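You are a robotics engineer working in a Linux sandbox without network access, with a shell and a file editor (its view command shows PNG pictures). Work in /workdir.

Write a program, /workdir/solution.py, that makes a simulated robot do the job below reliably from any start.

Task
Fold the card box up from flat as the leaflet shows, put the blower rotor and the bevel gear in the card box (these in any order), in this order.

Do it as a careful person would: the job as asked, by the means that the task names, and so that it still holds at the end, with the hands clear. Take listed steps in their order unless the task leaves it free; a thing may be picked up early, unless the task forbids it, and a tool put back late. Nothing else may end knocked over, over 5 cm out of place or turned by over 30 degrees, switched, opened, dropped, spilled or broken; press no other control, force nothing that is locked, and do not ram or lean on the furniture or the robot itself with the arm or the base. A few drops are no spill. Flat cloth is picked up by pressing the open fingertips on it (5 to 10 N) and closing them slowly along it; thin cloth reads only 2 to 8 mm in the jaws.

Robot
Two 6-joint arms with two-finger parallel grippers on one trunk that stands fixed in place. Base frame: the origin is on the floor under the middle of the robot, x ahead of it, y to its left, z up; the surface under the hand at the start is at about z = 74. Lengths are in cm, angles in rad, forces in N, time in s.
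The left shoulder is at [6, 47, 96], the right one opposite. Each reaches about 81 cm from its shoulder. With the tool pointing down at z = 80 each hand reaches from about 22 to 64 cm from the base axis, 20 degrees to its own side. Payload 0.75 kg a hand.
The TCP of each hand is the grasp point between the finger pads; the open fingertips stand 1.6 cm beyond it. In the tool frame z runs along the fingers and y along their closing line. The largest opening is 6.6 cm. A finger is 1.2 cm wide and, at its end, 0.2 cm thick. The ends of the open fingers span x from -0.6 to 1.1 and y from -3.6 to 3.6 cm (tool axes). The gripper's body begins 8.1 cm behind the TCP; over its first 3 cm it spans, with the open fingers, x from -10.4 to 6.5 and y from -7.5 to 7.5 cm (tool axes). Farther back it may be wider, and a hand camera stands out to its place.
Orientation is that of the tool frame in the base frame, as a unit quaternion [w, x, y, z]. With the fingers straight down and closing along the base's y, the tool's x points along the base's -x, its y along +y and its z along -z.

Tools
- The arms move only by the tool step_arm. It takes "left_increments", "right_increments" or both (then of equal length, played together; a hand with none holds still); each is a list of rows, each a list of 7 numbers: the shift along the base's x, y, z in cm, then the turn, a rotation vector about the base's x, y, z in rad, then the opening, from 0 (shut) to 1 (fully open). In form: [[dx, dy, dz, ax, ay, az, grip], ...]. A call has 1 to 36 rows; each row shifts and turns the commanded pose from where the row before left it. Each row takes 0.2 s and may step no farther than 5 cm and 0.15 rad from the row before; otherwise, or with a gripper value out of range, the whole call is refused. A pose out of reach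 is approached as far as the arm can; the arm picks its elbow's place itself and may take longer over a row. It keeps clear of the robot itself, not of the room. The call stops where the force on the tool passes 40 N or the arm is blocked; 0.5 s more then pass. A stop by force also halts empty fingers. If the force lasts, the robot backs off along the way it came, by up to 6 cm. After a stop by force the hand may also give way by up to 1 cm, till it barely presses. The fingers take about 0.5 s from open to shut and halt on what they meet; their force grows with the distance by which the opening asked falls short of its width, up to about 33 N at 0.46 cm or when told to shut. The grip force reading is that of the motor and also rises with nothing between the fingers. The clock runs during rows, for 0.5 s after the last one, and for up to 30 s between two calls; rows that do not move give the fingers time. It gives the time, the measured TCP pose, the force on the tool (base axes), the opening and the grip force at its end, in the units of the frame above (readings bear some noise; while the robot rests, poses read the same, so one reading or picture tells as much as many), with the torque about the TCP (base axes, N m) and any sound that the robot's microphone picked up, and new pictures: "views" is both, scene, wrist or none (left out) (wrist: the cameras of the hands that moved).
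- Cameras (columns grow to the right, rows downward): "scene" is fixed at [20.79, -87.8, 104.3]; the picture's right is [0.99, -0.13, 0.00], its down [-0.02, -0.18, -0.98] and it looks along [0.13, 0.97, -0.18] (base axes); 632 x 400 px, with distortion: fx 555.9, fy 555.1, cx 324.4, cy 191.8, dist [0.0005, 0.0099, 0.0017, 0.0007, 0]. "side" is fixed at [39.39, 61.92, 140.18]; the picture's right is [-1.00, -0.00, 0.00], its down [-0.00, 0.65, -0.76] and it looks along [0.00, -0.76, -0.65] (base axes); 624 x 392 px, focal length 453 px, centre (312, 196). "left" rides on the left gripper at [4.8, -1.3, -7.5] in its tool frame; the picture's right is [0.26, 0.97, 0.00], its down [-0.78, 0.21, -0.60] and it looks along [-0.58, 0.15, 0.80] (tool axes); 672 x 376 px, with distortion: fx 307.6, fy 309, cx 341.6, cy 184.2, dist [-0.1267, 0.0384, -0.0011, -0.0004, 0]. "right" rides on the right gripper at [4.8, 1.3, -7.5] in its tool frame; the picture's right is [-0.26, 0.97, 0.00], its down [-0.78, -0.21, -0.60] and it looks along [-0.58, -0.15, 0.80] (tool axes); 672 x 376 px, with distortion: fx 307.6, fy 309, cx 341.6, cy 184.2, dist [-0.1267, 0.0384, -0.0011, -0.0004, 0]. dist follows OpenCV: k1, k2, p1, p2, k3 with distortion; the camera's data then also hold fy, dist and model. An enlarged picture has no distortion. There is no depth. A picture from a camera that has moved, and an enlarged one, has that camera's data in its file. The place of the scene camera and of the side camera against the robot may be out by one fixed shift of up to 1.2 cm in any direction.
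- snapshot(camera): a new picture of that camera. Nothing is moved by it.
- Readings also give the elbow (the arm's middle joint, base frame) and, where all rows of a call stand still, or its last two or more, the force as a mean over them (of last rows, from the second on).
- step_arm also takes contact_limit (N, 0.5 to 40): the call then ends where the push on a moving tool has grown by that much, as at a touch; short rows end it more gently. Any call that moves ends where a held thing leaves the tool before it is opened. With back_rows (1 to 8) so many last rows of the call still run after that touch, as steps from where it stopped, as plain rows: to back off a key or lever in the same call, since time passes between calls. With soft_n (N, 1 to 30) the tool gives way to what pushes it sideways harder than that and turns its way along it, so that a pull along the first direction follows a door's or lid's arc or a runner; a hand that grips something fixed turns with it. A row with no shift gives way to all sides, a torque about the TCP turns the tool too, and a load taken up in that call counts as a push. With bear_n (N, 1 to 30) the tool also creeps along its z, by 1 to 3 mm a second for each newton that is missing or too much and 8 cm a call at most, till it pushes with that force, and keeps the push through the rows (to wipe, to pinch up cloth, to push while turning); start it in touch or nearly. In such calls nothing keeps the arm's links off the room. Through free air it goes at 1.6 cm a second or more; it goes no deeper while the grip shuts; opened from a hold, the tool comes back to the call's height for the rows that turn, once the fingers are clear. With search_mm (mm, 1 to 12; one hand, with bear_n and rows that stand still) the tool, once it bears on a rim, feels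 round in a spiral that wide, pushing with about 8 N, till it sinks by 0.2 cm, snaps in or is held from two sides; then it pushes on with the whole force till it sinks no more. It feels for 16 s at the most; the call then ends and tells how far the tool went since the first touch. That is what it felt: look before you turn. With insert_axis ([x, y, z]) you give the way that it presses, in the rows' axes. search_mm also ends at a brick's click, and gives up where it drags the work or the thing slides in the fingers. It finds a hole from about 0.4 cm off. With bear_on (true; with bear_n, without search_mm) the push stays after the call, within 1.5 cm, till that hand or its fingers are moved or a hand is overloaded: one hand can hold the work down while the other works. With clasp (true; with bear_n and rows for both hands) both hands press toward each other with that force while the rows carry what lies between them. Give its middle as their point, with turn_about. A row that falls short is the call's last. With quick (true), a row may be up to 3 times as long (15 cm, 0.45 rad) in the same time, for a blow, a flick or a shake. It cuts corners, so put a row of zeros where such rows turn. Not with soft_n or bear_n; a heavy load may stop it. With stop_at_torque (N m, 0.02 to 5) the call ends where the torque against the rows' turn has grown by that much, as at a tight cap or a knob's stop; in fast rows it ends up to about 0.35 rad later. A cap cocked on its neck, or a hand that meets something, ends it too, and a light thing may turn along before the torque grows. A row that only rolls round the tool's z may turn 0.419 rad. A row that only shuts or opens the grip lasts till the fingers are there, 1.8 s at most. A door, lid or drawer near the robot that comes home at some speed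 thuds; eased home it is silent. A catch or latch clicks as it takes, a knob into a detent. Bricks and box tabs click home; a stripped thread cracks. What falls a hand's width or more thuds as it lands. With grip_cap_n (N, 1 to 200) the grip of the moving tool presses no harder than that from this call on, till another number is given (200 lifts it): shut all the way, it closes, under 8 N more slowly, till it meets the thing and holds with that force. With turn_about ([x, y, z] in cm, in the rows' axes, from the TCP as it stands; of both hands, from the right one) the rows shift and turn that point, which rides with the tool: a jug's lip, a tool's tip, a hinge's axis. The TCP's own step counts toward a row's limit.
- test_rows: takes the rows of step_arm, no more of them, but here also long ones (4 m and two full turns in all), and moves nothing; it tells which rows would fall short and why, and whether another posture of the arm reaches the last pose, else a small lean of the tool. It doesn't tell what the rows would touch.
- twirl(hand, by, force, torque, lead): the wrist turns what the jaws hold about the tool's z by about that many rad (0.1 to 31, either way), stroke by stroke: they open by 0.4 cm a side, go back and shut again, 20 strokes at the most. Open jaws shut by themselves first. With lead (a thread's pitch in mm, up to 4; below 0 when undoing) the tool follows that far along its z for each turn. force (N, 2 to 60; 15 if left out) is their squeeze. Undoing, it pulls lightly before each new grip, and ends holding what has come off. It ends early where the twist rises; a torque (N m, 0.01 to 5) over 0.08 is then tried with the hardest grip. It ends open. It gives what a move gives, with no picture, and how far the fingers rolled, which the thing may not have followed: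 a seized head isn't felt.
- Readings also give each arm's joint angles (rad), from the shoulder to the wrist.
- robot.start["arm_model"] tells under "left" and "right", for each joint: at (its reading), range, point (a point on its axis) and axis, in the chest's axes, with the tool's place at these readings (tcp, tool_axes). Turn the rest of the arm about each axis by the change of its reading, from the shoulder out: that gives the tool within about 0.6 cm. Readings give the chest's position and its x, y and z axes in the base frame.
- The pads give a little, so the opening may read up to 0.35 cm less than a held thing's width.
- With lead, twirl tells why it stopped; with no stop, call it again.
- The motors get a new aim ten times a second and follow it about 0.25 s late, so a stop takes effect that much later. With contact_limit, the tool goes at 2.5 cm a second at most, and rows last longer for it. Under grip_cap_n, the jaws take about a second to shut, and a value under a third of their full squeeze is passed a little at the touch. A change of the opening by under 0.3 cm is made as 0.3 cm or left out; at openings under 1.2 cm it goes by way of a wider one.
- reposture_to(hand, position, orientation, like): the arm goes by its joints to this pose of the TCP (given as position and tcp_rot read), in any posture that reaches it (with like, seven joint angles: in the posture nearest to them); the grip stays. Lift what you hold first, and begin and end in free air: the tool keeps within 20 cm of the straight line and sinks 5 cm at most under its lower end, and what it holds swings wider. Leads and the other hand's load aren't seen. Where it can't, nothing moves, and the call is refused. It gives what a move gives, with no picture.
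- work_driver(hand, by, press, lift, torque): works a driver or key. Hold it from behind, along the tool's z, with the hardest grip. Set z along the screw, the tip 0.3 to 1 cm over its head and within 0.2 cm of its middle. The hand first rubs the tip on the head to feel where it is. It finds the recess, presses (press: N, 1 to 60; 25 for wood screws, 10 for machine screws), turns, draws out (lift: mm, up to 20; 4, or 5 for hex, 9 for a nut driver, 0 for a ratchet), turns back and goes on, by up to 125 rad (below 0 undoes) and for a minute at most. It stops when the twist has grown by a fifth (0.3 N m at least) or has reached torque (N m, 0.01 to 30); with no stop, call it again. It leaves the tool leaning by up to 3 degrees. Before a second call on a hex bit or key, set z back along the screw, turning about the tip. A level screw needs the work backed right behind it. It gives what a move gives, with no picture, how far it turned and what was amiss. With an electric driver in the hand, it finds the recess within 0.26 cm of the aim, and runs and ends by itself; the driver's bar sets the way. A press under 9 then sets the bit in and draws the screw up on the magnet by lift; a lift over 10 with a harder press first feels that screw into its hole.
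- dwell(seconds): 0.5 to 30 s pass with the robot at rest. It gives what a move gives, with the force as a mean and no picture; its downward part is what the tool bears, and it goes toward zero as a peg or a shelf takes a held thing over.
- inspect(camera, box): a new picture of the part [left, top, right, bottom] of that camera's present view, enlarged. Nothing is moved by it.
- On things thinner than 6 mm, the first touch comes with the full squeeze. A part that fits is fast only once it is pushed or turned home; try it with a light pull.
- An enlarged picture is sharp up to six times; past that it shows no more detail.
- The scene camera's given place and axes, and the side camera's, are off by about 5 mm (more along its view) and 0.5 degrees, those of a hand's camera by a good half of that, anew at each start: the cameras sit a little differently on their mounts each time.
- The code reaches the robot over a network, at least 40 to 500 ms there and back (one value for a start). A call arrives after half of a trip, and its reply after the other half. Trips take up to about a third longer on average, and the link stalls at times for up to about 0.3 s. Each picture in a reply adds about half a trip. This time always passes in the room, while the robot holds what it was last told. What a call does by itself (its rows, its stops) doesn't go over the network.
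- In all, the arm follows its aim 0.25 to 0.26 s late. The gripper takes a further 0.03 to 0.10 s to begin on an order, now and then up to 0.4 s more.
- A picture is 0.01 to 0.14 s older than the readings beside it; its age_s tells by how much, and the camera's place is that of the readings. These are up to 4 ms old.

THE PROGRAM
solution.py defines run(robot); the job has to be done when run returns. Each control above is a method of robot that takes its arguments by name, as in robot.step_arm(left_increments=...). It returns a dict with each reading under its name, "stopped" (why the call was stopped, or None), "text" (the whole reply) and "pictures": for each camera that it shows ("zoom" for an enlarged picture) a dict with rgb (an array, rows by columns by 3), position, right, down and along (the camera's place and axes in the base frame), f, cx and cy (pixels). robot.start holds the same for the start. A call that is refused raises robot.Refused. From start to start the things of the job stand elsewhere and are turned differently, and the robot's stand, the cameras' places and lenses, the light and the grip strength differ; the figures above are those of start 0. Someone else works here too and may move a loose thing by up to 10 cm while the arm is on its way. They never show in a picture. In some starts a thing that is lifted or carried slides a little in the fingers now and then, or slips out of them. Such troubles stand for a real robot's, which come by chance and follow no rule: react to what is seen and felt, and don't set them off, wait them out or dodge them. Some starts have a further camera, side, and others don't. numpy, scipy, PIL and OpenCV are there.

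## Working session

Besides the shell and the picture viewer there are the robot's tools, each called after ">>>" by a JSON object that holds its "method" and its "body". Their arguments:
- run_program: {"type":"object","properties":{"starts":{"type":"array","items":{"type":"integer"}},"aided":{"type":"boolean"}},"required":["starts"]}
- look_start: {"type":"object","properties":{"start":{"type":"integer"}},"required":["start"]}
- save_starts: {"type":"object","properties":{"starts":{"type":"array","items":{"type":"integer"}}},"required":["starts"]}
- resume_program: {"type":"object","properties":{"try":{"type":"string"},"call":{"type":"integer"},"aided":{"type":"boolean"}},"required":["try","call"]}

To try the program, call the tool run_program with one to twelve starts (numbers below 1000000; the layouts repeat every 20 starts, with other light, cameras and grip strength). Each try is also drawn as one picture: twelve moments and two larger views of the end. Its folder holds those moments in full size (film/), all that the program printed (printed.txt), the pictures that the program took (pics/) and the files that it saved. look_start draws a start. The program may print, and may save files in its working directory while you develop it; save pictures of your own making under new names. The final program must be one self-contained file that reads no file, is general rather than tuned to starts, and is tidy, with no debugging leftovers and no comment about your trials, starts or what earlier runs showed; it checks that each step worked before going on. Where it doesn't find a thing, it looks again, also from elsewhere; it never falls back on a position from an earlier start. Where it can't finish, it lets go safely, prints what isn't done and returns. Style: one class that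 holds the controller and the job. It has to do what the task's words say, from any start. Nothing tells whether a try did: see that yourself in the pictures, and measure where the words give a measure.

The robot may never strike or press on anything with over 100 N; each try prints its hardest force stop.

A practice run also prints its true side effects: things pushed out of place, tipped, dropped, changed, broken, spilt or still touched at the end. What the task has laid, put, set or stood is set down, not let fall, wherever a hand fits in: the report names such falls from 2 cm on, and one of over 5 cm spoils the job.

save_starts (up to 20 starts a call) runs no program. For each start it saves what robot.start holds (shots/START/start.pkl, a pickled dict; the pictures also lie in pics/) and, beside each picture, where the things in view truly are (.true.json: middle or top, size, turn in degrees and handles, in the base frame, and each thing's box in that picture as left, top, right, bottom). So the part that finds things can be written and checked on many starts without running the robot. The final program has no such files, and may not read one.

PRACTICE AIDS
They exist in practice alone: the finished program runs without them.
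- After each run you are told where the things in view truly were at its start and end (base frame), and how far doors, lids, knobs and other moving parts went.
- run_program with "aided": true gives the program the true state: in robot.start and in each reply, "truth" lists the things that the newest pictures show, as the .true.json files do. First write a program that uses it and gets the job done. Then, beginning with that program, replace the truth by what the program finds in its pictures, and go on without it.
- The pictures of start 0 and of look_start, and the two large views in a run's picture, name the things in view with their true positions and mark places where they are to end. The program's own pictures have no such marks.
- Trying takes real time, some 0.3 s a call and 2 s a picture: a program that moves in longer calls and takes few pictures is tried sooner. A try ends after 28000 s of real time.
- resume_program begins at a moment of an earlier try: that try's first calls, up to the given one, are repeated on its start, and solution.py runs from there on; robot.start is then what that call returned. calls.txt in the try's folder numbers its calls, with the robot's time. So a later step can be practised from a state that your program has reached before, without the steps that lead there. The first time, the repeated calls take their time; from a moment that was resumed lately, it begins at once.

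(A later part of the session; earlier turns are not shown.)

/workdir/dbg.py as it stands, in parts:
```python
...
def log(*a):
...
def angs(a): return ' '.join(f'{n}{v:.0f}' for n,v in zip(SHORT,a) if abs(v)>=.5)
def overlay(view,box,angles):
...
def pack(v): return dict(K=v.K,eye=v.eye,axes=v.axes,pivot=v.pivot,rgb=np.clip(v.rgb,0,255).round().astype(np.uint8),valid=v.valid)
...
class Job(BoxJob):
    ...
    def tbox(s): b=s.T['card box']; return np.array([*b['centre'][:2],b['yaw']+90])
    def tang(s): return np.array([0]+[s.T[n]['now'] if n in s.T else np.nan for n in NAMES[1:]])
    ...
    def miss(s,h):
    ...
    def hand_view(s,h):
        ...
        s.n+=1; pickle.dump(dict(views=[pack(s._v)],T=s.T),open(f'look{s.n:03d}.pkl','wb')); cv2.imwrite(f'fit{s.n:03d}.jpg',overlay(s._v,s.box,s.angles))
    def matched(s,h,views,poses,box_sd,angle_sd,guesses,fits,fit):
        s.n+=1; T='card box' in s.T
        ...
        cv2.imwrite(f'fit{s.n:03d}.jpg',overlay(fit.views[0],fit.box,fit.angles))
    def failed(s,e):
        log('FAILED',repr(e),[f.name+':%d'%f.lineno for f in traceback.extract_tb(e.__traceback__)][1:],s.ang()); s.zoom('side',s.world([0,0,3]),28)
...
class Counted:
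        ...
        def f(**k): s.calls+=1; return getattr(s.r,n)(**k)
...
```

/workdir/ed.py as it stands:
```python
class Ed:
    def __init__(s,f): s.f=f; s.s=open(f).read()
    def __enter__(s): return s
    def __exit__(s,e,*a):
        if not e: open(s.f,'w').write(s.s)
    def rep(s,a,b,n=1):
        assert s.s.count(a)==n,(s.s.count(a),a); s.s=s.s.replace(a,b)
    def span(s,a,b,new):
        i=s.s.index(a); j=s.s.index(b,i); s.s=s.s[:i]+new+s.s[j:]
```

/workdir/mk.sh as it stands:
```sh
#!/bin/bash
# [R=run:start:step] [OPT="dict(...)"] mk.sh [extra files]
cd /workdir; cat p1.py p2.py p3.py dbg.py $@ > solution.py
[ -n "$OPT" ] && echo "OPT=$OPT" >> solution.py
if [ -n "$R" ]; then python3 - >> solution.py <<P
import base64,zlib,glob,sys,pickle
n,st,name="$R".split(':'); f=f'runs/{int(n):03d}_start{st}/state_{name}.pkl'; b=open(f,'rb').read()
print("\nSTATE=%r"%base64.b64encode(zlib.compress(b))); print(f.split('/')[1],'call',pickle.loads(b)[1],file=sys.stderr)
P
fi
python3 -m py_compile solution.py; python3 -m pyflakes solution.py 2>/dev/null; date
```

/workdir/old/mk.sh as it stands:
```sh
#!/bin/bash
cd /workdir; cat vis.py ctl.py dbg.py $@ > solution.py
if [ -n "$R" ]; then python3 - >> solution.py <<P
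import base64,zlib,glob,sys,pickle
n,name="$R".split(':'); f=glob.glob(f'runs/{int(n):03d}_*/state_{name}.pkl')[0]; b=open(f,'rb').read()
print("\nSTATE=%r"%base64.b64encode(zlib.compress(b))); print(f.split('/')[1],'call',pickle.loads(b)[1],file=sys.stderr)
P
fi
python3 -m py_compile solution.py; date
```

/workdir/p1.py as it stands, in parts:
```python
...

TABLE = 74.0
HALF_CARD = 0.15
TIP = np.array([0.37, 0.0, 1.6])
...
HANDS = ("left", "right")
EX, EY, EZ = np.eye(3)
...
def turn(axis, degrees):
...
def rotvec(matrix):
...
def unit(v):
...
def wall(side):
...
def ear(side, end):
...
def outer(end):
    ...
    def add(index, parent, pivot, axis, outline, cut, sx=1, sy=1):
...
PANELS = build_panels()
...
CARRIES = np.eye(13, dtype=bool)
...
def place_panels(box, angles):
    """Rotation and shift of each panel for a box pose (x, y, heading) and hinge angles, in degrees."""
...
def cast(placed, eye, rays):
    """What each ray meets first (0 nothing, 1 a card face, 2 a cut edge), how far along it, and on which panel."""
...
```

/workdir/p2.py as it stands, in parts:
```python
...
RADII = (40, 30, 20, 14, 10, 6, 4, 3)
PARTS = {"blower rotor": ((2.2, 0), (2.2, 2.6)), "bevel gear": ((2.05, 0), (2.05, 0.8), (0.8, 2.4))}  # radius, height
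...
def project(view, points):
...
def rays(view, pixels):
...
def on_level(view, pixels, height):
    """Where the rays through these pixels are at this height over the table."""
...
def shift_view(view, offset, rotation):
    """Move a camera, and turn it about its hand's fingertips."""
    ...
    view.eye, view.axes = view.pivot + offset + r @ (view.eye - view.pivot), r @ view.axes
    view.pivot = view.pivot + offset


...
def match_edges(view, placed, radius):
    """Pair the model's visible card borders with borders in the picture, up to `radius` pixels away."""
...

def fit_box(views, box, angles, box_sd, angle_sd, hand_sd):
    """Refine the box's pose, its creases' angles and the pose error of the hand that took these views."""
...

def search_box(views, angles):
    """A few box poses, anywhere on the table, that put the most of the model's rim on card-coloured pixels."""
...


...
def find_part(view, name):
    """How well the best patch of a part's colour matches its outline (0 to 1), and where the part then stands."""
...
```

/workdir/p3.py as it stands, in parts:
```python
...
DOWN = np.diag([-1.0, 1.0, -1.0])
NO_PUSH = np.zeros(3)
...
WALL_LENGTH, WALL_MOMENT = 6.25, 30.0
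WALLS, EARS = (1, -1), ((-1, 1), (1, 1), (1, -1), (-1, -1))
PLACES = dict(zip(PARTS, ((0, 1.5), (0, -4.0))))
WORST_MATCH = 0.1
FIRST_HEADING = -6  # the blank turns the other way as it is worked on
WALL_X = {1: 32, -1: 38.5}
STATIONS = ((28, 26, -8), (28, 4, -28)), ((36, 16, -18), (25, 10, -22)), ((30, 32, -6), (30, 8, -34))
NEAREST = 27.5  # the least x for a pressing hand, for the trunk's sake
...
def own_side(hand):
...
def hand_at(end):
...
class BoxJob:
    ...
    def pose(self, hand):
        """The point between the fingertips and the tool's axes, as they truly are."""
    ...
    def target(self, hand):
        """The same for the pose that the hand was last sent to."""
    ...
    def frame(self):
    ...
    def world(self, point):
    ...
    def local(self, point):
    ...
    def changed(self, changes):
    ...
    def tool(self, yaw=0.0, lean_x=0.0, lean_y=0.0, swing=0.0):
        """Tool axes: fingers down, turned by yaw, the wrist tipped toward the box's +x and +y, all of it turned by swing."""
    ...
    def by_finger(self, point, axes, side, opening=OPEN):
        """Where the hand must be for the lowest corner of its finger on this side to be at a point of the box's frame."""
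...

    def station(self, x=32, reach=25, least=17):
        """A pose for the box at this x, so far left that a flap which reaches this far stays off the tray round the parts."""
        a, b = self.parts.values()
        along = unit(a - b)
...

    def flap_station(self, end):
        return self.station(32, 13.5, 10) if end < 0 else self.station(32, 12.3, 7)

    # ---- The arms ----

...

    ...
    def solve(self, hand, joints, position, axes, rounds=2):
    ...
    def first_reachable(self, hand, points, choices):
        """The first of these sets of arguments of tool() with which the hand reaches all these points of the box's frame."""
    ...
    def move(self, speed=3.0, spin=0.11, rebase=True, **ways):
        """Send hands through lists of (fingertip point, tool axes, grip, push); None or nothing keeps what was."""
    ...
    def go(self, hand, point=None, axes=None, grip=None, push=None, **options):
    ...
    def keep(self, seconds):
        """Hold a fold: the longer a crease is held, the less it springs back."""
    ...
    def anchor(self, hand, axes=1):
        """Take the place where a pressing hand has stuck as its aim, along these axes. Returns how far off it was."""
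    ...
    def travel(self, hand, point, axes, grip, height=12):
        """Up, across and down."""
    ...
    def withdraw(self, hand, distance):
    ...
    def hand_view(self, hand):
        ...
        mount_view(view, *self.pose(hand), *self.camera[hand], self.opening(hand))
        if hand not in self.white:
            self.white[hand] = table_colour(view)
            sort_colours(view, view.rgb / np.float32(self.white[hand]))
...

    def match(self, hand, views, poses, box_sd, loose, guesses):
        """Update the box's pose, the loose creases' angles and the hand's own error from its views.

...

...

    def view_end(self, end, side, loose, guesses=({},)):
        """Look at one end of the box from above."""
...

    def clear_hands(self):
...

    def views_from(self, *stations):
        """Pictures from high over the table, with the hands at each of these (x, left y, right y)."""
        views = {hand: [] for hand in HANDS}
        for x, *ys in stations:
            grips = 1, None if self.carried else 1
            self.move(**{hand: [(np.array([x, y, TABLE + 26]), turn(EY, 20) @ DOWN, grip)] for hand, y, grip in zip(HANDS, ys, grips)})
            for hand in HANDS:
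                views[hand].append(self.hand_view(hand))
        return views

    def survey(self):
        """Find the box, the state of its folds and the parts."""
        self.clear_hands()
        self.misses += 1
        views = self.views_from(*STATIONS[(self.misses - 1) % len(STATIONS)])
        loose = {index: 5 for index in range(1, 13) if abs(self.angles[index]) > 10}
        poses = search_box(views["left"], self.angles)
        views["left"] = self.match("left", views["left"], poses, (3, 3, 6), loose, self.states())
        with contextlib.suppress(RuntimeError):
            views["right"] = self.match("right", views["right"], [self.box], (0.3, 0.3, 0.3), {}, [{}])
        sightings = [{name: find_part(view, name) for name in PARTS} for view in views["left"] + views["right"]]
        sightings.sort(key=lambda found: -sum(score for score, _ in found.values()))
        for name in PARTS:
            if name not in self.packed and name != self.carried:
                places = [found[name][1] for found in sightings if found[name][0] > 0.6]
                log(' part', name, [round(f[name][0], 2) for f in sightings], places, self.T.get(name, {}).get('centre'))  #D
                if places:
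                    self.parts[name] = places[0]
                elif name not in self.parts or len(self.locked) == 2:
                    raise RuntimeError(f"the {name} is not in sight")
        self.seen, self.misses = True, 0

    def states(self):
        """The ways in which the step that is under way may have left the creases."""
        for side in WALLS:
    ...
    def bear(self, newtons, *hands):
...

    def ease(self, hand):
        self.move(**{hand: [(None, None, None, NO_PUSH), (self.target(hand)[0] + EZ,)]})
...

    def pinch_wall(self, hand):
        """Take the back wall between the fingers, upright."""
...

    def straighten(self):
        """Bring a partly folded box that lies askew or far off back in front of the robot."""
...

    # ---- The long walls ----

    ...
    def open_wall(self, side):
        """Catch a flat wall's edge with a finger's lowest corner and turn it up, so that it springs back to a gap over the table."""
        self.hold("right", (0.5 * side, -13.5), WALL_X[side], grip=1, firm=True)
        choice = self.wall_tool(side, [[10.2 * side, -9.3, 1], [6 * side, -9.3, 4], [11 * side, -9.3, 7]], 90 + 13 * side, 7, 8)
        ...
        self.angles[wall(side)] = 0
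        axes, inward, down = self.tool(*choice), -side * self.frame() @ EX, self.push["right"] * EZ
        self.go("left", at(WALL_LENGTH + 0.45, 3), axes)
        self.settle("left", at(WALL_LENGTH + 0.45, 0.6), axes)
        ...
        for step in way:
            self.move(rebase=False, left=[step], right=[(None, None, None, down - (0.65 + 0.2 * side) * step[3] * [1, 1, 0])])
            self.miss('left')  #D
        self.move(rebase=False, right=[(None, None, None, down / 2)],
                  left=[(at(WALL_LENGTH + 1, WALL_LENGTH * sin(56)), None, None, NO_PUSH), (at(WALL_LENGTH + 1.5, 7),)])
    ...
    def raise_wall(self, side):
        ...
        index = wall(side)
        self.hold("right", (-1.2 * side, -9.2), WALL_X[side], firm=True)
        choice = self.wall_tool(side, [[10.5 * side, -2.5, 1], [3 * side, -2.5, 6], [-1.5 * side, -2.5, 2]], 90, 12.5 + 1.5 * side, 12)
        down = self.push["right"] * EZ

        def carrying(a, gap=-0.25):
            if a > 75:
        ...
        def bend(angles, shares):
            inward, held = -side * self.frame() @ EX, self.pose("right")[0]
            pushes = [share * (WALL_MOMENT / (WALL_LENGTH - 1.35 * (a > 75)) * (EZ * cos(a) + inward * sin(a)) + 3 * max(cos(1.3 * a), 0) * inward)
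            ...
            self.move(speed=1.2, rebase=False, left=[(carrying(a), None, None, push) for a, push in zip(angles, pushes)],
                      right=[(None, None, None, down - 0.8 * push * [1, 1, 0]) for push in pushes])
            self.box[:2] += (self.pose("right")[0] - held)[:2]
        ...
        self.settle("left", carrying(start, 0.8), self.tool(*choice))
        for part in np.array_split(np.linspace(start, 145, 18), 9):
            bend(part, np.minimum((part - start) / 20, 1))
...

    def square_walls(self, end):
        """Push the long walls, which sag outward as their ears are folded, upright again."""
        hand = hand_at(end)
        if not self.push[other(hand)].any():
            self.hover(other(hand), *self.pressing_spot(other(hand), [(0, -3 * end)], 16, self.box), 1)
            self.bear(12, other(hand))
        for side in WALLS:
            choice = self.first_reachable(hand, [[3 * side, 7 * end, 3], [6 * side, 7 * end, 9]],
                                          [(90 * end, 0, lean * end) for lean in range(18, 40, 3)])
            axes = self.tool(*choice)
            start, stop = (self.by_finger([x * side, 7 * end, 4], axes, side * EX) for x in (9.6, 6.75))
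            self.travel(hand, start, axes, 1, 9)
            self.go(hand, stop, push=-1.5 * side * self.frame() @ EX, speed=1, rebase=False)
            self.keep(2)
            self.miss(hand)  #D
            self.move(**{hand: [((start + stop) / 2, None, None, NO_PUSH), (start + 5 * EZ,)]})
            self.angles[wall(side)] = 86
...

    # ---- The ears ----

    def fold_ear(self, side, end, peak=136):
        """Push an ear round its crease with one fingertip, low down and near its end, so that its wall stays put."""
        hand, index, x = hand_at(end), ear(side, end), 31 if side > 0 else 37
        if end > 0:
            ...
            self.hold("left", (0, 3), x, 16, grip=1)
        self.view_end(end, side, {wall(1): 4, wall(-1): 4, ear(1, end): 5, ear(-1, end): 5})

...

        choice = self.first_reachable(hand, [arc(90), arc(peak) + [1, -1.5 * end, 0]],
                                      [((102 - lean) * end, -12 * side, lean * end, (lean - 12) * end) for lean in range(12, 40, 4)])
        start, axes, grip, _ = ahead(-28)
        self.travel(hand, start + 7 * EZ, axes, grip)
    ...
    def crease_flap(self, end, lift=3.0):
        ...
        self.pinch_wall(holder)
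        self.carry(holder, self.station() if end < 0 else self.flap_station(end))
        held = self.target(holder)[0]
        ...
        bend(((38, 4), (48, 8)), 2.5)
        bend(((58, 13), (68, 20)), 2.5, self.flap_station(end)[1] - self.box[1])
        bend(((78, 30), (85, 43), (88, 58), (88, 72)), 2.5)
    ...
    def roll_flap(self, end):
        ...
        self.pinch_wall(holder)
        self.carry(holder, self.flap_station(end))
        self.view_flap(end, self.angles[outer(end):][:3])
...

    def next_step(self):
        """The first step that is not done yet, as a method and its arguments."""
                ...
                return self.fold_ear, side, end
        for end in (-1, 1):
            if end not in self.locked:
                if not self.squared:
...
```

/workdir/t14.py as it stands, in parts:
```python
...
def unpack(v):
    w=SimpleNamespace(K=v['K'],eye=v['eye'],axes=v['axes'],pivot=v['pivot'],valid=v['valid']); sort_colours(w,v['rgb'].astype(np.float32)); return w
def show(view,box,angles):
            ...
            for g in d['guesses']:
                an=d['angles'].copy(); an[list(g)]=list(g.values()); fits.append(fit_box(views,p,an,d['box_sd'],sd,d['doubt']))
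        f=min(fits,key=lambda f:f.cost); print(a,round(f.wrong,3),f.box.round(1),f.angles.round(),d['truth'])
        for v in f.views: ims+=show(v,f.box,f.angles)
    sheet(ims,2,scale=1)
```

View /workdir/v/a.png

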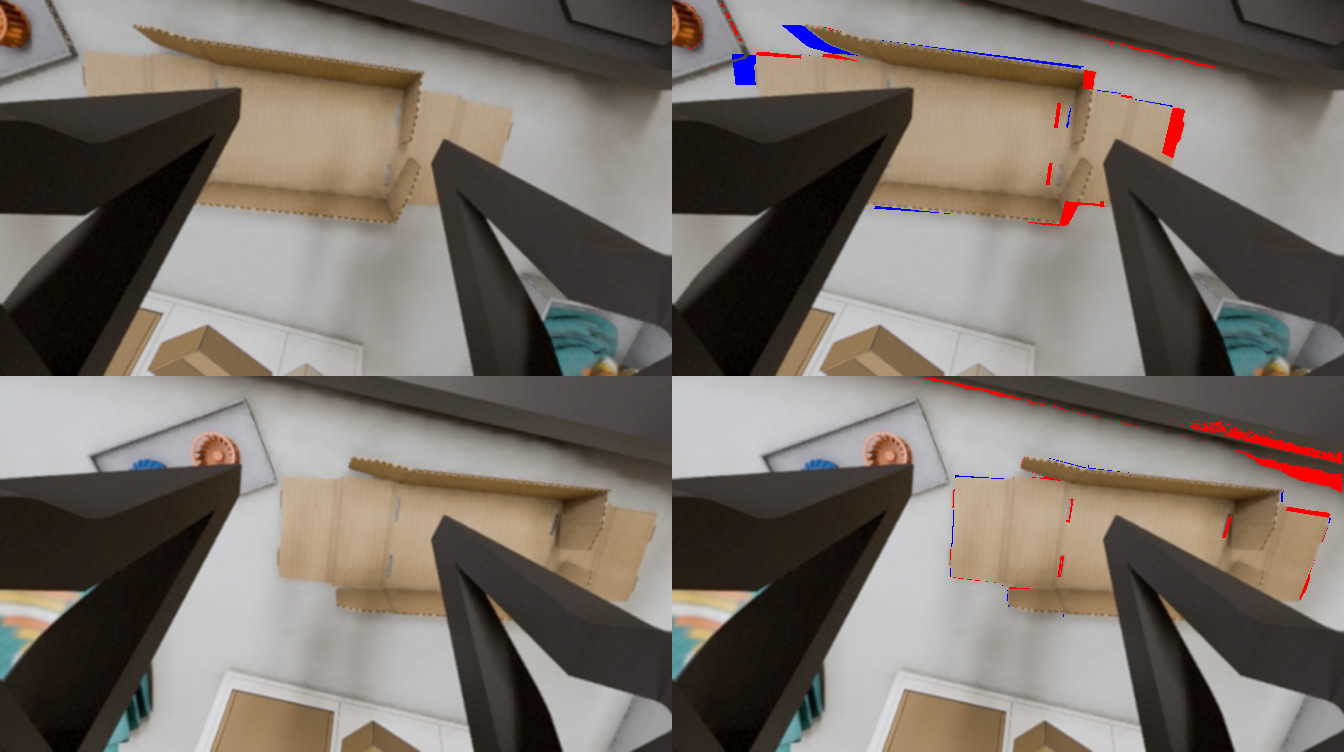

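```bash
cd /workdir && cp p2.py old/p2_072.py && cp p3.py old/p3_072.py && python3 - <<'E'
from ed import Ed
with Ed('p2.py') as e:
    e.rep("""    view.pivot = view.pivot + offset
""","""    view.pivot, view.offset, view.twist = view.pivot + offset, view.offset + offset, r @ view.twist
""")
    e.span("def fit_box(","def search_box(",'''def fit_box(view, box, angles, box_sd, angle_sd, hand_sd):
    """Refine the box's pose, its creases' angles and the pose error of the hand that took this view."""
    view, box, angles = copy.copy(view), np.array(box, float), np.array(angles, float)
    sd = np.concatenate([box_sd, angle_sd[1:], hand_sd]).astype(float)
    moved = np.zeros(len(sd))
    for radius in RADII:
        placed = place_panels(box, angles)
        panel, points, normal, error = match_edges(view, placed, radius)
        pixels = project(view, points)
        pull = np.stack([((project(view, points + 0.01 * e) - pixels) * normal).sum(1) / 0.01 for e in np.eye(3)], 1)
        jacobian = np.zeros((len(points), len(sd)))
        jacobian[:, :2] = pull[:, :2]
        for j, (_, pivot, axis, _, _) in enumerate(PANELS):
            lever = points - (placed[0][j] @ pivot + placed[1][j])
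            jacobian[:, 2 + j] = np.cross(lever, pull) @ (placed[0][j] @ axis) * CARRIES[j, panel] * math.radians(1)
        jacobian[:, 15:] = -np.c_[pull, np.cross(points - view.pivot, pull) * math.radians(1)]
        jacobian *= sd
        step = np.zeros(len(sd))
        for scale in (radius, radius / 2, radius / 3.5, radius / 3.5):
            weight = 1 / (1 + ((error - jacobian @ step) / scale) ** 2) ** 2 / (3 + radius / 2)
            normal_matrix = jacobian.T @ (jacobian * weight[:, None]) + np.eye(len(sd))
            step = np.linalg.solve(normal_matrix, jacobian.T @ (weight * error) - moved)
        moved += step
        change = step * sd
        box += change[:3]
        angles[1:] += change[3:15]
        shift_view(view, change[15:18], np.radians(change[18:]))
    wrong, uneven = mismatch(view, box, angles)
    edges = int((abs(error - jacobian @ step) < 1.5).sum())
    return SimpleNamespace(box=box, angles=angles, view=view, wrong=wrong, edges=edges, cost=wrong + uneven - edges / 2000)


def mismatch(view, box, angles):
    """How far the model is from explaining a picture: the share of its area that is off, and that of uneven shading."""
    height, width = view.valid.shape
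    v, u = np.mgrid[2:height:4, 2:width:4].reshape(2, -1)
    ground = on_level(view, np.c_[u, v], 0)
    near = (abs((ground[:, :2] - box[:2]) @ turn(EZ, box[2])[:2, :2]) < [16, 28]).all(1) & (ground[:, 0] > TABLE_EDGE)
    label, _, panel = cast(place_panels(box, angles), view.eye, rays(view, np.c_[u, v]))
    card, bare = (mask[v, u] & (view.valid[v, u] > 0) for mask in (view.card, view.bare))
    wrong = 20 + (card & near & (label == 0)).sum() + (bare & (label == 1)).sum()
    total = 20 + (card & (near | (label > 0))).sum()
    shades = [np.log(view.light[v, u][card & (panel == index)]) for index in range(13)]
    uneven = sum(np.minimum(((shade - np.median(shade)) / 0.4) ** 2, 1).sum() for shade in shades if len(shade) > 5)
    return wrong / total, uneven / total


''')
with Ed('p1.py') as e:
    e.rep("TABLE = 74.0\n","TABLE, TABLE_EDGE = 74.0, 19.0\n")
with Ed('p3.py') as e:
    e.rep("((-1, 1), (1, 1), (1, -1), (-1, -1))","((-1, 1), (1, 1), (-1, -1), (1, -1))")
    e.span("FIRST_HEADING","STATIONS","""NEAR, FAR = 32.5, 39.0  # the box's x for work at its back and at its front
FIRM = 25  # what a holding hand should read: its push and its joints' friction
""")
    e.rep("def station(self, x=32,","def station(self, x=NEAR,")
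    e.rep("self.station(32, 13.5, 10) if end < 0 else self.station(32, 12.3, 7)","self.station(NEAR, 13.5, 10) if end < 0 else self.station(NEAR, 12.3, 7)")
    e.rep("""        if hand not in self.white:
""","""        view.hand, view.offset, view.twist = hand, self.offset[hand], self.twist[hand]
        if hand not in self.white:
""")
    e.span("    def match(self","    def view_end",'''    def match(self, view, poses, box_sd, loose, guesses=({},)):
        """Fit the box's pose, the loose creases' angles and the hand's own error to a view.

        Each guess names other angles that creases may have; the one that suits the picture best is returned.
        """
        angle_sd = np.zeros(13)
        angle_sd[list(loose)] = list(loose.values())
        fits = [fit_box(view, pose, self.changed(guess), box_sd, angle_sd, self.doubt[view.hand]) for pose in poses for guess in guesses]
        self.matched(view, poses, box_sd, angle_sd, guesses, fits)  #D
        return min(fits, key=lambda fit: fit.cost)

    def adopt(self, fit):
        if fit.wrong > WORST_MATCH:
            raise RuntimeError("the box does not look as it should")
        hand = fit.view.hand
        self.box, self.angles, self.offset[hand], self.twist[hand] = fit.box, fit.angles, fit.view.offset, fit.view.twist
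        if fit.edges > 80:
            self.doubt[hand] = (0, 0, 0.25, 1.3, 1.3, 0.5)

    def look(self, hand, box_sd=(0.7, 0.7, 2), loose=None, guesses=({},)):
        self.offset[hand] = self.offset[hand] / 2
        self.adopt(self.match(self.hand_view(hand), [self.box], box_sd, loose or {}, guesses))

''')
    e.span("    def views_from(","    def states(",'''    def views_from(self, *stations):
        """Pictures from high over the table, with the hands at each of these (x, left y, right y)."""
        views = []
        for x, *ys in stations:
            grips = 1, None if self.carried else 1
            self.move(**{hand: [(np.array([x, y, TABLE + 26]), turn(EY, 20) @ DOWN, grip)] for hand, y, grip in zip(HANDS, ys, grips)})
            views += [self.hand_view(hand) for hand in HANDS]
        return views

    def survey(self):
        """Find the box, the state of its folds and the parts."""
        self.clear_hands()
        self.misses += 1
        views = self.views_from(*STATIONS[(self.misses - 1) % len(STATIONS)])
        loose = {index: 5 for index in range(1, 13) if abs(self.angles[index]) > 10}
        poses = search_box(views[::2], self.angles)
        fits = [self.match(view, poses, (3, 3, 6), loose, self.states()) for view in views[::2]]
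        self.adopt(max(fits, key=lambda fit: fit.edges * (fit.wrong < WORST_MATCH)))
        fits = [self.match(view, [self.box], (0, 0, 0), {}) for view in views]
        trust = [(fit.wrong < WORST_MATCH) * min(fit.edges, 100) / 100 for fit in fits]
        if max(trust[1::2]) > 0.4:
            self.adopt(fits[1 if trust[1] >= trust[3] else 3])
        sightings = [{name: find_part(fit.view if t > 0.4 else view, name) for name in PARTS} for view, fit, t in zip(views, fits, trust)]
        for name in PARTS:
            if name not in self.packed and name != self.carried:
                found = [(seen[name][0] + t / 4, *seen[name][1]) for seen, t in zip(sightings, trust) if seen[name][0] > 0.6]
                log(' part', name, np.round(found, 1).tolist(), self.T.get(name, {}).get('centre'))  #D
                if found:
                    self.parts[name] = np.array(max(found)[1:])
                elif name not in self.parts or len(self.locked) == 2:
                    raise RuntimeError(f"the {name} is not in sight")
        self.seen, self.misses = True, 0

''')
    e.span("    def ease(","    def pinch_wall(",'''    def brace(self, against=NO_PUSH):
        """The next leg for the holding right hand: it bears against the other hand's push, and keeps pressing firmly."""
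        force = self.force("right")
        lack = np.clip(min(FIRM - force[2], 33 - np.linalg.norm(force)), -7, 7)
        return None, None, None, np.r_[-against[:2], np.clip(self.push["right"][2] - 0.7 * lack, -32, -8)]

    def hold(self, spot, grip=0.0):
        """Press the card firmly down at this spot with the right hand."""
        now = self.local(self.pose("right")[0])
        if np.linalg.norm(now[:2] - spot) > 2 or now[2] > 1.5 or self.force("right")[2] < 8 or not self.push["right"].any():
            self.withdraw("left", 12)
            self.hover("right", *self.pressing_spot("right", [spot, np.add(spot, (0, -0.9))], 28, self.box), grip)
            self.bear(14, "right")
        for _ in range(4):
            if abs(FIRM - self.force("right")[2]) < 2.5:
                break
            self.move(rebase=False, right=[self.brace()])
        self.show('right', 'hold %s' % self.push['right'])  #D

    def slide_blank(self):
        """Slide and turn the blank under both hands' fingertips, till it lies across in front of the robot."""
        goal = self.station()
        for hand in HANDS:
            spots = [(x, y * own_side(hand)) for y in (14, 20, 8) for x in (0, 5, -5)]
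            spots += [(11, 8 * own_side(hand))] * int(self.angles[wall(1)] < 10)
            self.hover(hand, *self.pressing_spot(hand, spots, 13, goal))
        self.bear(10, *HANDS)
        spots = {hand: self.local(self.pose(hand)[0]) for hand in HANDS}
        start, change, ways = self.box, goal - self.box, {hand: [] for hand in HANDS}
        overshoot = np.r_[0.7 * unit(change[:2]), 0.15 * change[2] + np.clip(change[2], -2, 2)]  # the soft arms lag
        for t in np.linspace(0, 1, 5):
            self.box = start + t * (change + overshoot)
            for hand in HANDS:
                ways[hand].append(self.world(spots[hand]) * [1, 1, 0] + self.target(hand)[0] * EZ)
        self.seen = False
        self.move(speed=0.9, rebase=False, **{
            hand: [(b, None, None, 3.3 * unit(b - a) - 10 * EZ) for a, b in zip(way, way[1:])] + [(), (None, None, None, -10 * EZ)]
            for hand, way in ways.items()})
        for hand in HANDS:
            self.anchor(hand)

''')
    e.span("    def straighten(","    # ---- The long walls",'''    def straighten(self, x):
        """Take a partly folded box by its back wall and set it straight in front of the robot, at this x."""
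        hand = "left" if self.box[1] > 2 else "right"
        self.pinch_wall(hand)
        self.carry(hand, self.station(x if hand == "left" else NEAR))
        self.view_end(own_side(hand), 0, {})

''')
    e.rep("""self.hold("right", (0.5 * side, -13.5), WALL_X[side], grip=1, firm=True)""","""self.hold((0.5 * side, -13.5), grip=1)""")
    e.rep("""        axes, inward, down = self.tool(*choice), -side * self.frame() @ EX, self.push["right"] * EZ
""","""        axes, inward = self.tool(*choice), self.frame() @ [-side, -0.3, 0]  # toward the holding hand, so that the card does not turn
""")
    e.rep("""right=[(None, None, None, down - (0.65 + 0.2 * side) * step[3] * [1, 1, 0])])""","""right=[self.brace(0.65 * step[3])])""")
    e.rep("""self.move(rebase=False, right=[(None, None, None, down / 2)],""","""self.move(rebase=False, right=[self.brace()],""")
    e.rep("""self.hold("right", (-1.2 * side, -9.2), WALL_X[side], firm=True)""","""self.hold((-1.2 * side, -9.2))""")
    e.rep("""        down = self.push["right"] * EZ

""","\n")
    e.rep("""inward, held = -side * self.frame() @ EX, self.pose("right")[0]""","""inward, held = self.frame() @ [-side, -0.45, 0], self.pose("right")[0]""")
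    e.rep("""right=[(None, None, None, down - 0.8 * push * [1, 1, 0]) for push in pushes])""","""right=[self.brace(0.7 * push) for push in pushes])""")
    e.span("    def square_walls(","    # ---- The ears",'''    def square_walls(self, end):
        """Set the long walls, which sag outward as their ears are folded, upright again: one hand pinches, the other pushes."""
        hand, holder = hand_at(end), hand_at(-end)
        self.pinch_wall(holder)
        self.carry(holder, self.station() if self.angles[outer(-1)] < 35 else self.flap_station(end))
        self.view_end(end, -1, {wall(side): 4 for side in WALLS})
        axes = self.tool(*self.first_reachable(hand, [[-3, 7 * end, 3], [-6, 7 * end, 9]], [(90 * end, 0, lean * end) for lean in range(18, 40, 3)]))
        start, stop = (self.by_finger([x, 7 * end, 4], axes, -EX) for x in (-9.2, -6.75))
        self.travel(hand, start, axes, 1, 9)
        self.go(hand, stop, push=1.5 * self.frame() @ EX, speed=1, rebase=False)
        self.keep(2)
        self.miss(hand)  #D
        self.move(**{hand: [((start + stop) / 2, None, None, NO_PUSH), (start + 5 * EZ,)]})
        self.angles, self.squared = self.changed({wall(side): 86 for side in WALLS}), True

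''')
    e.span("        hand, index, x = hand_at(end), ear(side, end), 31","        self.view_end(end, side, {wall(1): 4",'''        hand, index = hand_at(end), ear(side, end)
        if end > 0:
            self.hold((1.2, -9.2))
        else:
            self.pinch_wall("left")
            self.carry("left", self.station(NEAR if side > 0 else FAR - 1))
''')
    e.span("        choice = self.first_reachable(hand, [arc(90)","        start, axes, grip, _ = ahead(-28)",'''        swings = [(lean, (lean - 12) * (side < 0)) for lean in range(12, 40, 4)]
        choice = self.first_reachable(hand, [arc(90), arc(peak) + [0.6, -end, 0]],
                                      [((90 - swing) * end, -12 * side, lean * end, swing * end) for lean, swing in swings])
''')
    e.span("    def next_step(","        for end in (-1, 1):\n            if end not in self.locked",'''    def placing(self, x):
        """The step that brings the box to this x, if it is not there."""
        off = abs(self.box - self.station(x))
        if self.angles[wall(1)] < 62:
            return (self.slide_blank,) if (off > [2.5, 2.5, 10]).any() else None
        return (self.straighten, x) if (off > [1.7, 2.5, 9]).any() else None

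    def next_step(self):
        """The first step that is not done yet, as a method and its arguments."""
        for side in WALLS:
            angle = self.angles[wall(side)]
            if angle < 74 and max(self.angles[ear(side, end)] for end in (-1, 1)) < 30:
                return self.placing(NEAR if side > 0 else FAR) or (self.open_wall if angle < 10 else self.raise_wall, side)
        for side, end in EARS:
            if self.angles[ear(side, end)] < 62:
                return (end > 0 and self.placing(FAR)) or (self.fold_ear, side, end)
        if (abs(self.box - self.flap_station(1)) > [8, 20, 20]).any() or (len(self.locked) == 1 and self.box[1] > 16):
            return self.straighten, NEAR
''')
with Ed('dbg.py') as e:
    e.span("    def matched(","    def failed(",'''    def matched(s,view,poses,box_sd,angle_sd,guesses,fits):
        s.n+=1; T='card box' in s.T; h=view.hand; fit=min(fits,key=lambda f:f.cost)
        pickle.dump(dict(views=[pack(view)],hand=h,poses=poses,angles=s.angles,guesses=guesses,box_sd=box_sd,angle_sd=angle_sd,doubt=s.doubt[h],truth=(s.tbox(),s.tang()) if T else None),open(f'look{s.n:03d}.pkl','wb'))
        w=np.degrees(rotvec(fit.view.twist)).round(1)
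        log(f' look{s.n}',h[0],' '.join('%.0f+%.0f/%d'%(1000*f.wrong,1000*(f.cost-f.wrong)+f.edges/2,f.edges) for f in sorted(fits,key=lambda f:f.cost)[:3]),'box',(fit.box-(s.tbox() if T else 0)).round(1),'dz %.2f'%fit.view.offset[2],'w',w,angs(fit.angles))
        cv2.imwrite(f'fit{s.n:03d}.jpg',overlay(fit.view,fit.box,fit.angles))
''')
with Ed('t14.py') as e:
    e.rep("valid=v['valid'])","valid=v['valid'],offset=np.zeros(3),twist=np.eye(3))")
    e.rep("fit_box(views,","fit_box(views[0],"); e.rep("for v in f.views:","for v in [f.view]:")
E
grep -n "straighten\|self.ease\|self.clamp\|self.drag\|WALL_X\|FIRST_H" p3.py
```

```text
465:    def straighten(self, x):
776:        return (self.straighten, x) if (off > [1.7, 2.5, 9]).any() else None
788:            return self.straighten, NEAR
```

```bash
cd /workdir && python3 - <<'E'
from ed import Ed
with Ed('p3.py') as e:
    e.span("    def station(self","        a, b = self.parts.values()",'''    def station(self, x=NEAR, raised=False):
        """A pose for the box at this x, so far left that its right end stays off the tray round the parts."""
        reach, least = (12.3, 7) if -1 in self.locked else (13.5, 10) if raised or self.angles[outer(-1)] > 35 else (25, 17)
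''')
    e.span("    def flap_station(","    # ---- The arms","")
    e.rep("self.station() if self.angles[outer(-1)] < 35 else self.flap_station(end)","self.station()")
    e.rep("self.station() if end < 0 else self.flap_station(end)","self.station()")
    e.rep("self.flap_station(end)[1] - self.box[1]","self.station(raised=True)[1] - self.box[1]")
    e.rep("self.carry(holder, self.flap_station(end))","self.carry(holder, self.station())")
    e.span('        hand = "left" if self.box[1] > 2',"    # ---- The long walls",'''        self.pinch_wall("left")
        self.carry("left", self.station(x))
        self.view_end(1, 0, {})

''')
    e.span("    def placing(","    def next_step",'''    def placing(self, x, slack=1.0):
        """The step that brings the box to this x, if it is not there."""
        off = abs(self.box - self.station(x)) / slack
        if self.angles[wall(1)] < 62:
            return (self.slide_blank,) if (off > [2.5, 2.5, 10]).any() else None
        return (self.straighten, x) if (off > [1.7, 2.5, 9]).any() else None

''')
    e.span("        if (abs(self.box - self.flap_station(1))","        return None\n\n    def work",'''        for end in (-1, 1):
            if end not in self.locked:
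                method = self.square_walls if not self.squared else self.crease_flap if self.angles[outer(end)] < 35 else self.roll_flap
                return (end > 0 and self.placing(NEAR, 2)) or (method, end)
        for name in PARTS:
            if name not in self.packed:
                return self.placing(NEAR, 2) or (self.place_part if self.carried == name else self.pick_part, name)
''')
    e.rep("np.array_split(np.linspace(start, 145, 18), 9)","np.array_split(np.linspace(start, 145, 18), 6)")
E
OPT="dict(maxfail=3,maxrep=3,tmax=1000)" ./mk.sh
```

```text
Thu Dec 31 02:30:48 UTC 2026
```

>>> {"method": "run_program", "body": {"starts": [0,1,13,17], "aided": true}}

```text
start 0: the program ran to its end; ended at 521 s after 304 calls; force stops 1, the hardest at 40 N; side effects: om box back is still touched; picture: runs/075_start0/film.png
truly, at the start (base frame, cm): card box middle [35.4, 0.5, 74.1], turned -54.0 degrees; blower rotor middle [32.0, -25.2, 75.7], turned -102.0 degrees; card box inside top [35.7, 0.7, 74.3], turned -54.0 degrees; bevel gear middle [39.9, -26.9, 75.6], turned -102.0 degrees; order tray middle [35.9, -26.0, 74.6], turned -102.0 degrees; folded teal t-shirt middle [57.2, -40.0, 79.2], turned -90.0 degrees; folded teal t-shirt middle [58.3, -40.1, 77.1], turned -89.0 degrees; folded teal t-shirt middle [57.4, -39.8, 75.0], turned -91.0 degrees; card box right front ear middle [35.5, -16.1, 74.1], turned to 0.0 degrees (shut 90.0, open 0.0); card box right inner wall middle [47.7, -16.4, 74.1], turned to 0.0 degrees (shut 90.0, open 0.0); card box left outer wall middle [27.1, 11.8, 74.1], turned to 0.0 degrees (shut 90.0, open 0.0); card box right wall top middle [45.7, -13.6, 74.1], turned to 0.0 degrees (shut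 90.0, open 0.0); card box left front ear middle [19.6, 5.7, 74.1], turned to 0.0 degrees (shut 90.0, open 0.0); card box front wall middle [27.5, -5.3, 74.1], turned to 0.0 degrees (shut 90.0, open 0.0); card box left wall top middle [25.0, 14.6, 74.1], turned to 0.0 degrees (shut 90.0, open 0.0); card box right outer wall middle [43.7, -10.8, 74.1], turned to 0.0 degrees (shut 90.0, open 0.0)
truly, at the end (base frame, cm): card box middle [34.2, 3.8, 74.2], turned -88.0 degrees; blower rotor middle [32.0, -25.2, 75.7], turned -102.0 degrees; card box inside top [34.6, 3.8, 74.3], turned -88.0 degrees; bevel gear middle [39.9, -26.9, 75.6], turned -102.0 degrees; card box left back ear middle [37.5, 14.4, 77.3], turned to 89.5 degrees (shut 90.0, open 0.0); card box front wall middle [27.2, 3.5, 77.3], turned to 84.1 degrees (shut 90.0, open 0.0); card box back wall middle [40.9, 4.1, 77.3], turned to 87.9 degrees (shut 90.0, open 0.0); card box left outer wall middle [33.6, 17.8, 74.2], turned to 0.2 degrees (shut 90.0, open 0.0); card box left front ear middle [29.8, 14.1, 77.5], turned to 90.0 degrees (shut 90.0, open 0.0); card box right front ear middle [30.6, -6.8, 77.5], turned to 89.8 degrees (shut 90.0, open 0.0); card box left wall top middle [33.5, 21.3, 74.2], turned to 0.1 degrees (shut 90.0, open 0.0); card box right wall top middle [34.6, -6.7, 80.5], turned to 81.1 degrees (shut 90.0, open 0.0); card box right inner wall middle [34.5, -6.3, 77.5], turned to 98.1 degrees (shut 90.0, open 0.0); card box right outer wall middle [34.6, -7.0, 77.3], turned to 89.6 degrees (shut 90.0, open 0.0); card box left inner wall middle [33.4, 24.7, 74.2], turned to -0.1 degrees (shut 90.0, open 0.0); card box right back ear middle [38.3, -6.6, 77.3], turned to 89.6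 degrees (shut 90.0, open 0.0)
truly, parts that move: card box right front ear turns from 90 (shut) to 0 (open) degrees: 0 at the start, -18 to 149.7 on the way, 89.8 at the end; card box right inner wall turns from 90 (shut) to 0 (open) degrees: 0 at the start, 0 to 110.7 on the way, 98.1 at the end; card box left outer wall turns from 90 (shut) to 0 (open) degrees: 0 at the start, 0 to 0.6 on the way, 0.2 at the end; card box right wall top turns from 90 (shut) to 0 (open) degrees: 0 at the start, 0 to 98.7 on the way, 81.1 at the end; card box left front ear turns from 90 (shut) to 0 (open) degrees: 0 at the start, -18 to 151.8 on the way, 90 at the end; card box front wall turns from 90 (shut) to 0 (open) degrees: 0 at the start, 0 to 142.8 on the way, 84.1 at the end; card box left wall top turns from 90 (shut) to 0 (open) degrees: 0 at the start, 0 to 0.2 on the way, 0.1 at the end; card box right outer wall turns from 90 (shut) to 0 (open) degrees: 0 at the start, 0 to 90.4 on the way, 89.6 at the end

start 1: the program ran to its end; ended at 433 s after 284 calls; force stops 1, the hardest at 52 N; side effects: om box back is still touched; picture: runs/075_start1/film.png
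truly, at the start (base frame, cm): card box middle [38.7, 23.0, 74.1], turned -101.0 degrees; blower rotor middle [25.9, -7.7, 75.7], turned -149.0 degrees; card box inside top [39.1, 22.9, 74.3], turned -101.0 degrees; bevel gear middle [30.0, -14.5, 75.6], turned -149.0 degrees; card box right inner wall middle [34.8, 2.4, 74.1], turned to 0.0 degrees (shut 90.0, open 0.0); order tray middle [28.0, -11.1, 74.6], turned -149.0 degrees; card box right wall top middle [35.4, 5.8, 74.1], turned to 0.0 degrees (shut 90.0, open 0.0); card box right outer wall middle [36.1, 9.2, 74.1], turned to 0.0 degrees (shut 90.0, open 0.0); card box right back ear middle [45.7, 7.9, 74.1], turned to 0.0 degrees (shut 90.0, open 0.0); card box left outer wall middle [41.4, 36.7, 74.1], turned to 0.0 degrees (shut 90.0, open 0.0); card box left wall top middle [42.1, 40.1, 74.1], turned to 0.0 degrees (shut 90.0, open 0.0); card box right front ear middle [26.7, 11.6, 74.1], turned to 0.0 degrees (shut 90.0, open 0.0); card box left front ear middle [31.8, 38.0, 74.1], turned to 0.0 degrees (shut 90.0, open 0.0); card box left inner wall middle [42.7, 43.5, 74.1], turned to 0.0 degrees (shut 90.0, open 0.0); card box left back ear middle [50.8, 34.4, 74.1], turned to 0.0 degrees (shut 90.0, open 0.0); card box front wall middle [29.1, 24.8, 74.1], turned to 0.0 degrees (shut 90.0, open 0.0)
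truly, at the end (base frame, cm): card box middle [39.1, 19.5, 74.1], turned -83.0 degrees; blower rotor middle [25.9, -7.7, 75.7], turned -149.0 degrees; card box inside top [39.5, 19.6, 74.3], turned -83.0 degrees; bevel gear middle [30.0, -14.5, 75.6], turned -149.0 degrees; card box right front ear middle [36.1, 8.5, 77.7], turned to 88.8 degrees (shut 90.0, open 0.0); card box right outer wall middle [40.8, 5.6, 74.2], turned to 0.0 degrees (shut 90.0, open 0.0); card box back wall middle [45.7, 20.3, 77.3], turned to 90.4 degrees (shut 90.0, open 0.0); card box right wall top middle [41.3, 2.2, 74.2], turned to 0.3 degrees (shut 90.0, open 0.0); card box left back ear middle [41.4, 30.8, 77.2], turned to 82.3 degrees (shut 90.0, open 0.0); card box right inner wall middle [41.7, -1.2, 74.2], turned to -0.0 degrees (shut 90.0, open 0.0); card box right back ear middle [47.8, 7.0, 77.2], turned to -8.2 degrees (shut 90.0, open 0.0); card box left outer wall middle [37.4, 33.4, 74.2], turned to 0.0 degrees (shut 90.0, open 0.0); card box left front ear middle [33.3, 30.2, 77.7], turned to 72.9 degrees (shut 90.0, open 0.0); card box front wall middle [31.9, 18.6, 77.3], turned to 78.5 degrees (shut 90.0, open 0.0); card box left wall top middle [36.9, 36.9, 74.2], turned to 0.0 degrees (shut 90.0, open 0.0); card box left inner wall middle [36.5, 40.3, 74.2], turned to -0.0 degrees (shut 90.0, open 0.0)
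truly, parts that move: card box right inner wall turns from 90 (shut) to 0 (open) degrees: 0 at the start, 0 to 0 on the way, -0 at the end; card box right wall top turns from 90 (shut) to 0 (open) degrees: 0 at the start, 0 to 0.3 on the way, 0.3 at the end; card box right outer wall turns from 90 (shut) to 0 (open) degrees: 0 at the start, 0 to 4.4 on the way, 0 at the end; card box right back ear turns from 90 (shut) to 0 (open) degrees: 0 at the start, -20.5 to 0 on the way, -8.2 at the end; card box left outer wall turns from 90 (shut) to 0 (open) degrees: 0 at the start, -0.2 to 0.4 on the way, 0 at the end; card box left wall top turns from 90 (shut) to 0 (open) degrees: 0 at the start, 0 to 0.2 on the way, 0 at the end; card box right front ear turns from 90 (shut) to 0 (open) degrees: 0 at the start, -25.3 to 149.3 on the way, 88.8 at the end; card box left front ear turns from 90 (shut) to 0 (open) degrees: 0 at the start, -25.3 to 140.8 on the way, 72.9 at the end

start 13: the program ran to its end; ended at 348 s after 214 calls; force stops 0; side effects: om box back is still touched; picture: runs/075_start13/film.png
truly, at the start (base frame, cm): card box middle [35.3, 26.6, 74.1], turned -66.0 degrees; blower rotor middle [22.0, -6.6, 75.7], turned -100.0 degrees; card box inside top [35.6, 26.8, 74.3], turned -66.0 degrees; bevel gear middle [29.9, -7.9, 75.6], turned -100.0 degrees; order tray middle [25.9, -7.2, 74.6], turned -100.0 degrees; card box right front ear middle [31.9, 10.4, 74.1], turned to 0.0 degrees (shut 90.0, open 0.0); card box left back ear middle [38.6, 42.9, 74.1], turned to 0.0 degrees (shut 90.0, open 0.0); card box left outer wall middle [29.5, 39.4, 74.1], turned to 0.0 degrees (shut 90.0, open 0.0); card box left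 wall top middle [28.1, 42.6, 74.1], turned to 0.0 degrees (shut 90.0, open 0.0); card box right inner wall middle [43.8, 7.6, 74.1], turned to 0.0 degrees (shut 90.0, open 0.0); card box right wall top middle [42.4, 10.7, 74.1], turned to 0.0 degrees (shut 90.0, open 0.0); card box back wall middle [44.2, 30.7, 74.1], turned to 0.0 degrees (shut 90.0, open 0.0); card box left inner wall middle [26.7, 45.7, 74.1], turned to 0.0 degrees (shut 90.0, open 0.0); card box right outer wall middle [41.0, 13.9, 74.1], turned to 0.0 degrees (shut 90.0, open 0.0); card box front wall middle [26.3, 22.6, 74.1], turned to 0.0 degrees (shut 90.0, open 0.0); card box left front ear middle [20.9, 35.0, 74.1], turned to 0.0 degrees (shut 90.0, open 0.0)
truly, at the end (base frame, cm): card box middle [38.0, 22.3, 74.1], turned -92.0 degrees; blower rotor middle [22.0, -6.6, 75.7], turned -100.0 degrees; card box inside top [38.4, 22.3, 74.3], turned -92.0 degrees; bevel gear middle [29.9, -7.9, 75.6], turned -100.0 degrees; card box right front ear middle [33.3, 12.0, 77.8], turned to 90.6 degrees (shut 90.0, open 0.0); card box right outer wall middle [37.5, 8.3, 74.2], turned to 0.0 degrees (shut 90.0, open 0.0); card box back wall middle [44.7, 22.1, 77.3], turned to 88.3 degrees (shut 90.0, open 0.0); card box right wall top middle [37.4, 4.8, 74.2], turned to 0.3 degrees (shut 90.0, open 0.0); card box left back ear middle [42.1, 32.8, 77.3], turned to 86.5 degrees (shut 90.0, open 0.0); card box right inner wall middle [37.3, 1.4, 74.2], turned to 0.0 degrees (shut 90.0, open 0.0); card box right back ear middle [44.6, 8.6, 77.2], turned to -5.2 degrees (shut 90.0, open 0.0); card box left front ear middle [33.9, 32.9, 77.8], turned to 89.3 degrees (shut 90.0, open 0.0); card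 box left outer wall middle [38.4, 36.3, 74.2], turned to 0.0 degrees (shut 90.0, open 0.0); card box front wall middle [30.6, 22.5, 77.2], turned to 77.5 degrees (shut 90.0, open 0.0); card box left wall top middle [38.5, 39.8, 74.2], turned to 0.2 degrees (shut 90.0, open 0.0); order tray middle [25.9, -7.2, 74.6], turned -100.0 degrees
truly, parts that move: card box right front ear turns from 90 (shut) to 0 (open) degrees: 0 at the start, -13.4 to 153.6 on the way, 90.6 at the end; card box left back ear turns from 90 (shut) to 0 (open) degrees: 0 at the start, -17.3 to 145.8 on the way, 86.5 at the end; card box left outer wall turns from 90 (shut) to 0 (open) degrees: 0 at the start, 0 to 0 on the way, 0 at the end; card box left wall top turns from 90 (shut) to 0 (open) degrees: 0 at the start, 0 to 0.3 on the way, 0.2 at the end; card box right inner wall turns from 90 (shut) to 0 (open) degrees: 0 at the start, 0 to 0.1 on the way, 0 at the end; card box right wall top turns from 90 (shut) to 0 (open) degrees: 0 at the start, -0.1 to 0.3 on the way, 0.3 at the end; card box back wall turns from 90 (shut) to 0 (open) degrees: 0 at the start, 0 to 142.6 on the way, 88.3 at the end; card box left inner wall turns from 90 (shut) to 0 (open) degrees: 0 at the start, 0 to 0 on the way, -0 at the end

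start 17: the program ran to its end; ended at 597 s after 361 calls; force stops 1, the hardest at 40 N; side effects: none; picture: runs/075_start17/film.png
truly, at the start (base frame, cm): card box middle [42.1, -2.4, 74.1], turned -83.0 degrees; blower rotor middle [34.5, -32.3, 75.7], turned 45.0 degrees; card box inside top [42.5, -2.3, 74.3], turned -83.0 degrees; bevel gear middle [28.9, -26.6, 75.6], turned 45.0 degrees; order tray middle [31.7, -29.4, 74.6], turned 45.0 degrees; card box front wall middle [32.3, -3.6, 74.1], turned to 0.0 degrees (shut 90.0, open 0.0); card box left front ear middle [30.7, 9.7, 74.1], turned to 0.0 degrees (shut 90.0, open 0.0); folded teal t-shirt middle [57.2, -45.0, 79.2], turned -90.0 degrees; card box left outer wall middle [40.2, 11.5, 74.1], turned to 0.0 degrees (shut 90.0, open 0.0); card box right inner wall middle [44.8, -23.1, 74.1], turned to 0.0 degrees (shut 90.0, open 0.0); card box left wall top middle [39.8, 15.0, 74.1], turned to 0.0 degrees (shut 90.0, open 0.0); folded teal t-shirt middle [58.3, -45.1, 77.1], turned -89.0 degrees; card box right wall top middle [44.4, -19.7, 74.1], turned to 0.0 degrees (shut 90.0, open 0.0); folded teal t-shirt middle [57.4, -44.8, 75.0], turned -91.0 degrees; card box back wall middle [51.8, -1.1, 74.1], turned to 0.0 degrees (shut 90.0, open 0.0); card box left inner wall middle [39.3, 18.4, 74.1], turned to 0.0 degrees (shut 90.0, open 0.0)
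truly, at the end (base frame, cm): card box middle [33.2, 5.8, 74.1], turned -93.0 degrees; blower rotor middle [32.3, 7.5, 75.6], turned 45.0 degrees; card box inside top [33.6, 5.8, 74.3], turned -93.0 degrees; bevel gear middle [32.3, 2.3, 75.5], turned 43.0 degrees; card box left wall top middle [33.8, 16.3, 80.5], turned to 88.8 degrees (shut 90.0, open 0.0); card box left front ear middle [29.9, 16.6, 77.4], turned to 89.5 degrees (shut 90.0, open 0.0); card box left outer wall middle [33.8, 16.7, 77.3], turned to 89.5 degrees (shut 90.0, open 0.0); card box left inner wall middle [33.8, 16.0, 77.4], turned to 90.6 degrees (shut 90.0, open 0.0); order tray middle [32.1, -29.3, 74.6], turned 44.0 degrees; card box left back ear middle [37.5, 16.1, 77.2], turned to 89.6 degrees (shut 90.0, open 0.0); card box right wall top middle [32.5, -4.7, 80.5], turned to 85.9 degrees (shut 90.0, open 0.0); card box front wall middle [26.3, 6.2, 77.3], turned to 85.8 degrees (shut 90.0, open 0.0); card box right outer wall middle [32.5, -5.0, 77.3], turned to 89.6 degrees (shut 90.0, open 0.0); card box right front ear middle [28.6, -4.4, 77.4], turned to 89.5 degrees (shut 90.0, open 0.0); card box right inner wall middle [32.5, -4.3, 77.4], turned to 93.4 degrees (shut 90.0, open 0.0); card box right back ear middle [36.2, -4.9, 77.2], turned to 89.6 degrees (shut 90.0, open 0.0)
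truly, parts that move: card box front wall turns from 90 (shut) to 0 (open) degrees: 0 at the start, 0 to 139.6 on the way, 85.8 at the end; card box left front ear turns from 90 (shut) to 0 (open) degrees: 0 at the start, -9.8 to 151.4 on the way, 89.5 at the end; card box left outer wall turns from 90 (shut) to 0 (open) degrees: 0 at the start, 0 to 90.4 on the way, 89.5 at the end; card box right inner wall turns from 90 (shut) to 0 (open) degrees: 0 at the start, 0 to 109.7 on the way, 93.4 at the end; card box left wall top turns from 90 (shut) to 0 (open) degrees: 0 at the start, 0 to 97.8 on the way, 88.8 at the end; card box right wall top turns from 90 (shut) to 0 (open) degrees: 0 at the start, 0 to 92.8 on the way, 85.9 at the end; card box back wall turns from 90 (shut) to 0 (open) degrees: 0 at the start, 0 to 141.3 on the way, 90 at the end; card box left inner wall turns from 90 (shut) to 0 (open) degrees: 0 at the start, 0 to 109.3 on the way, 90.6 at the end
The box is folded and both parts are in it.
```

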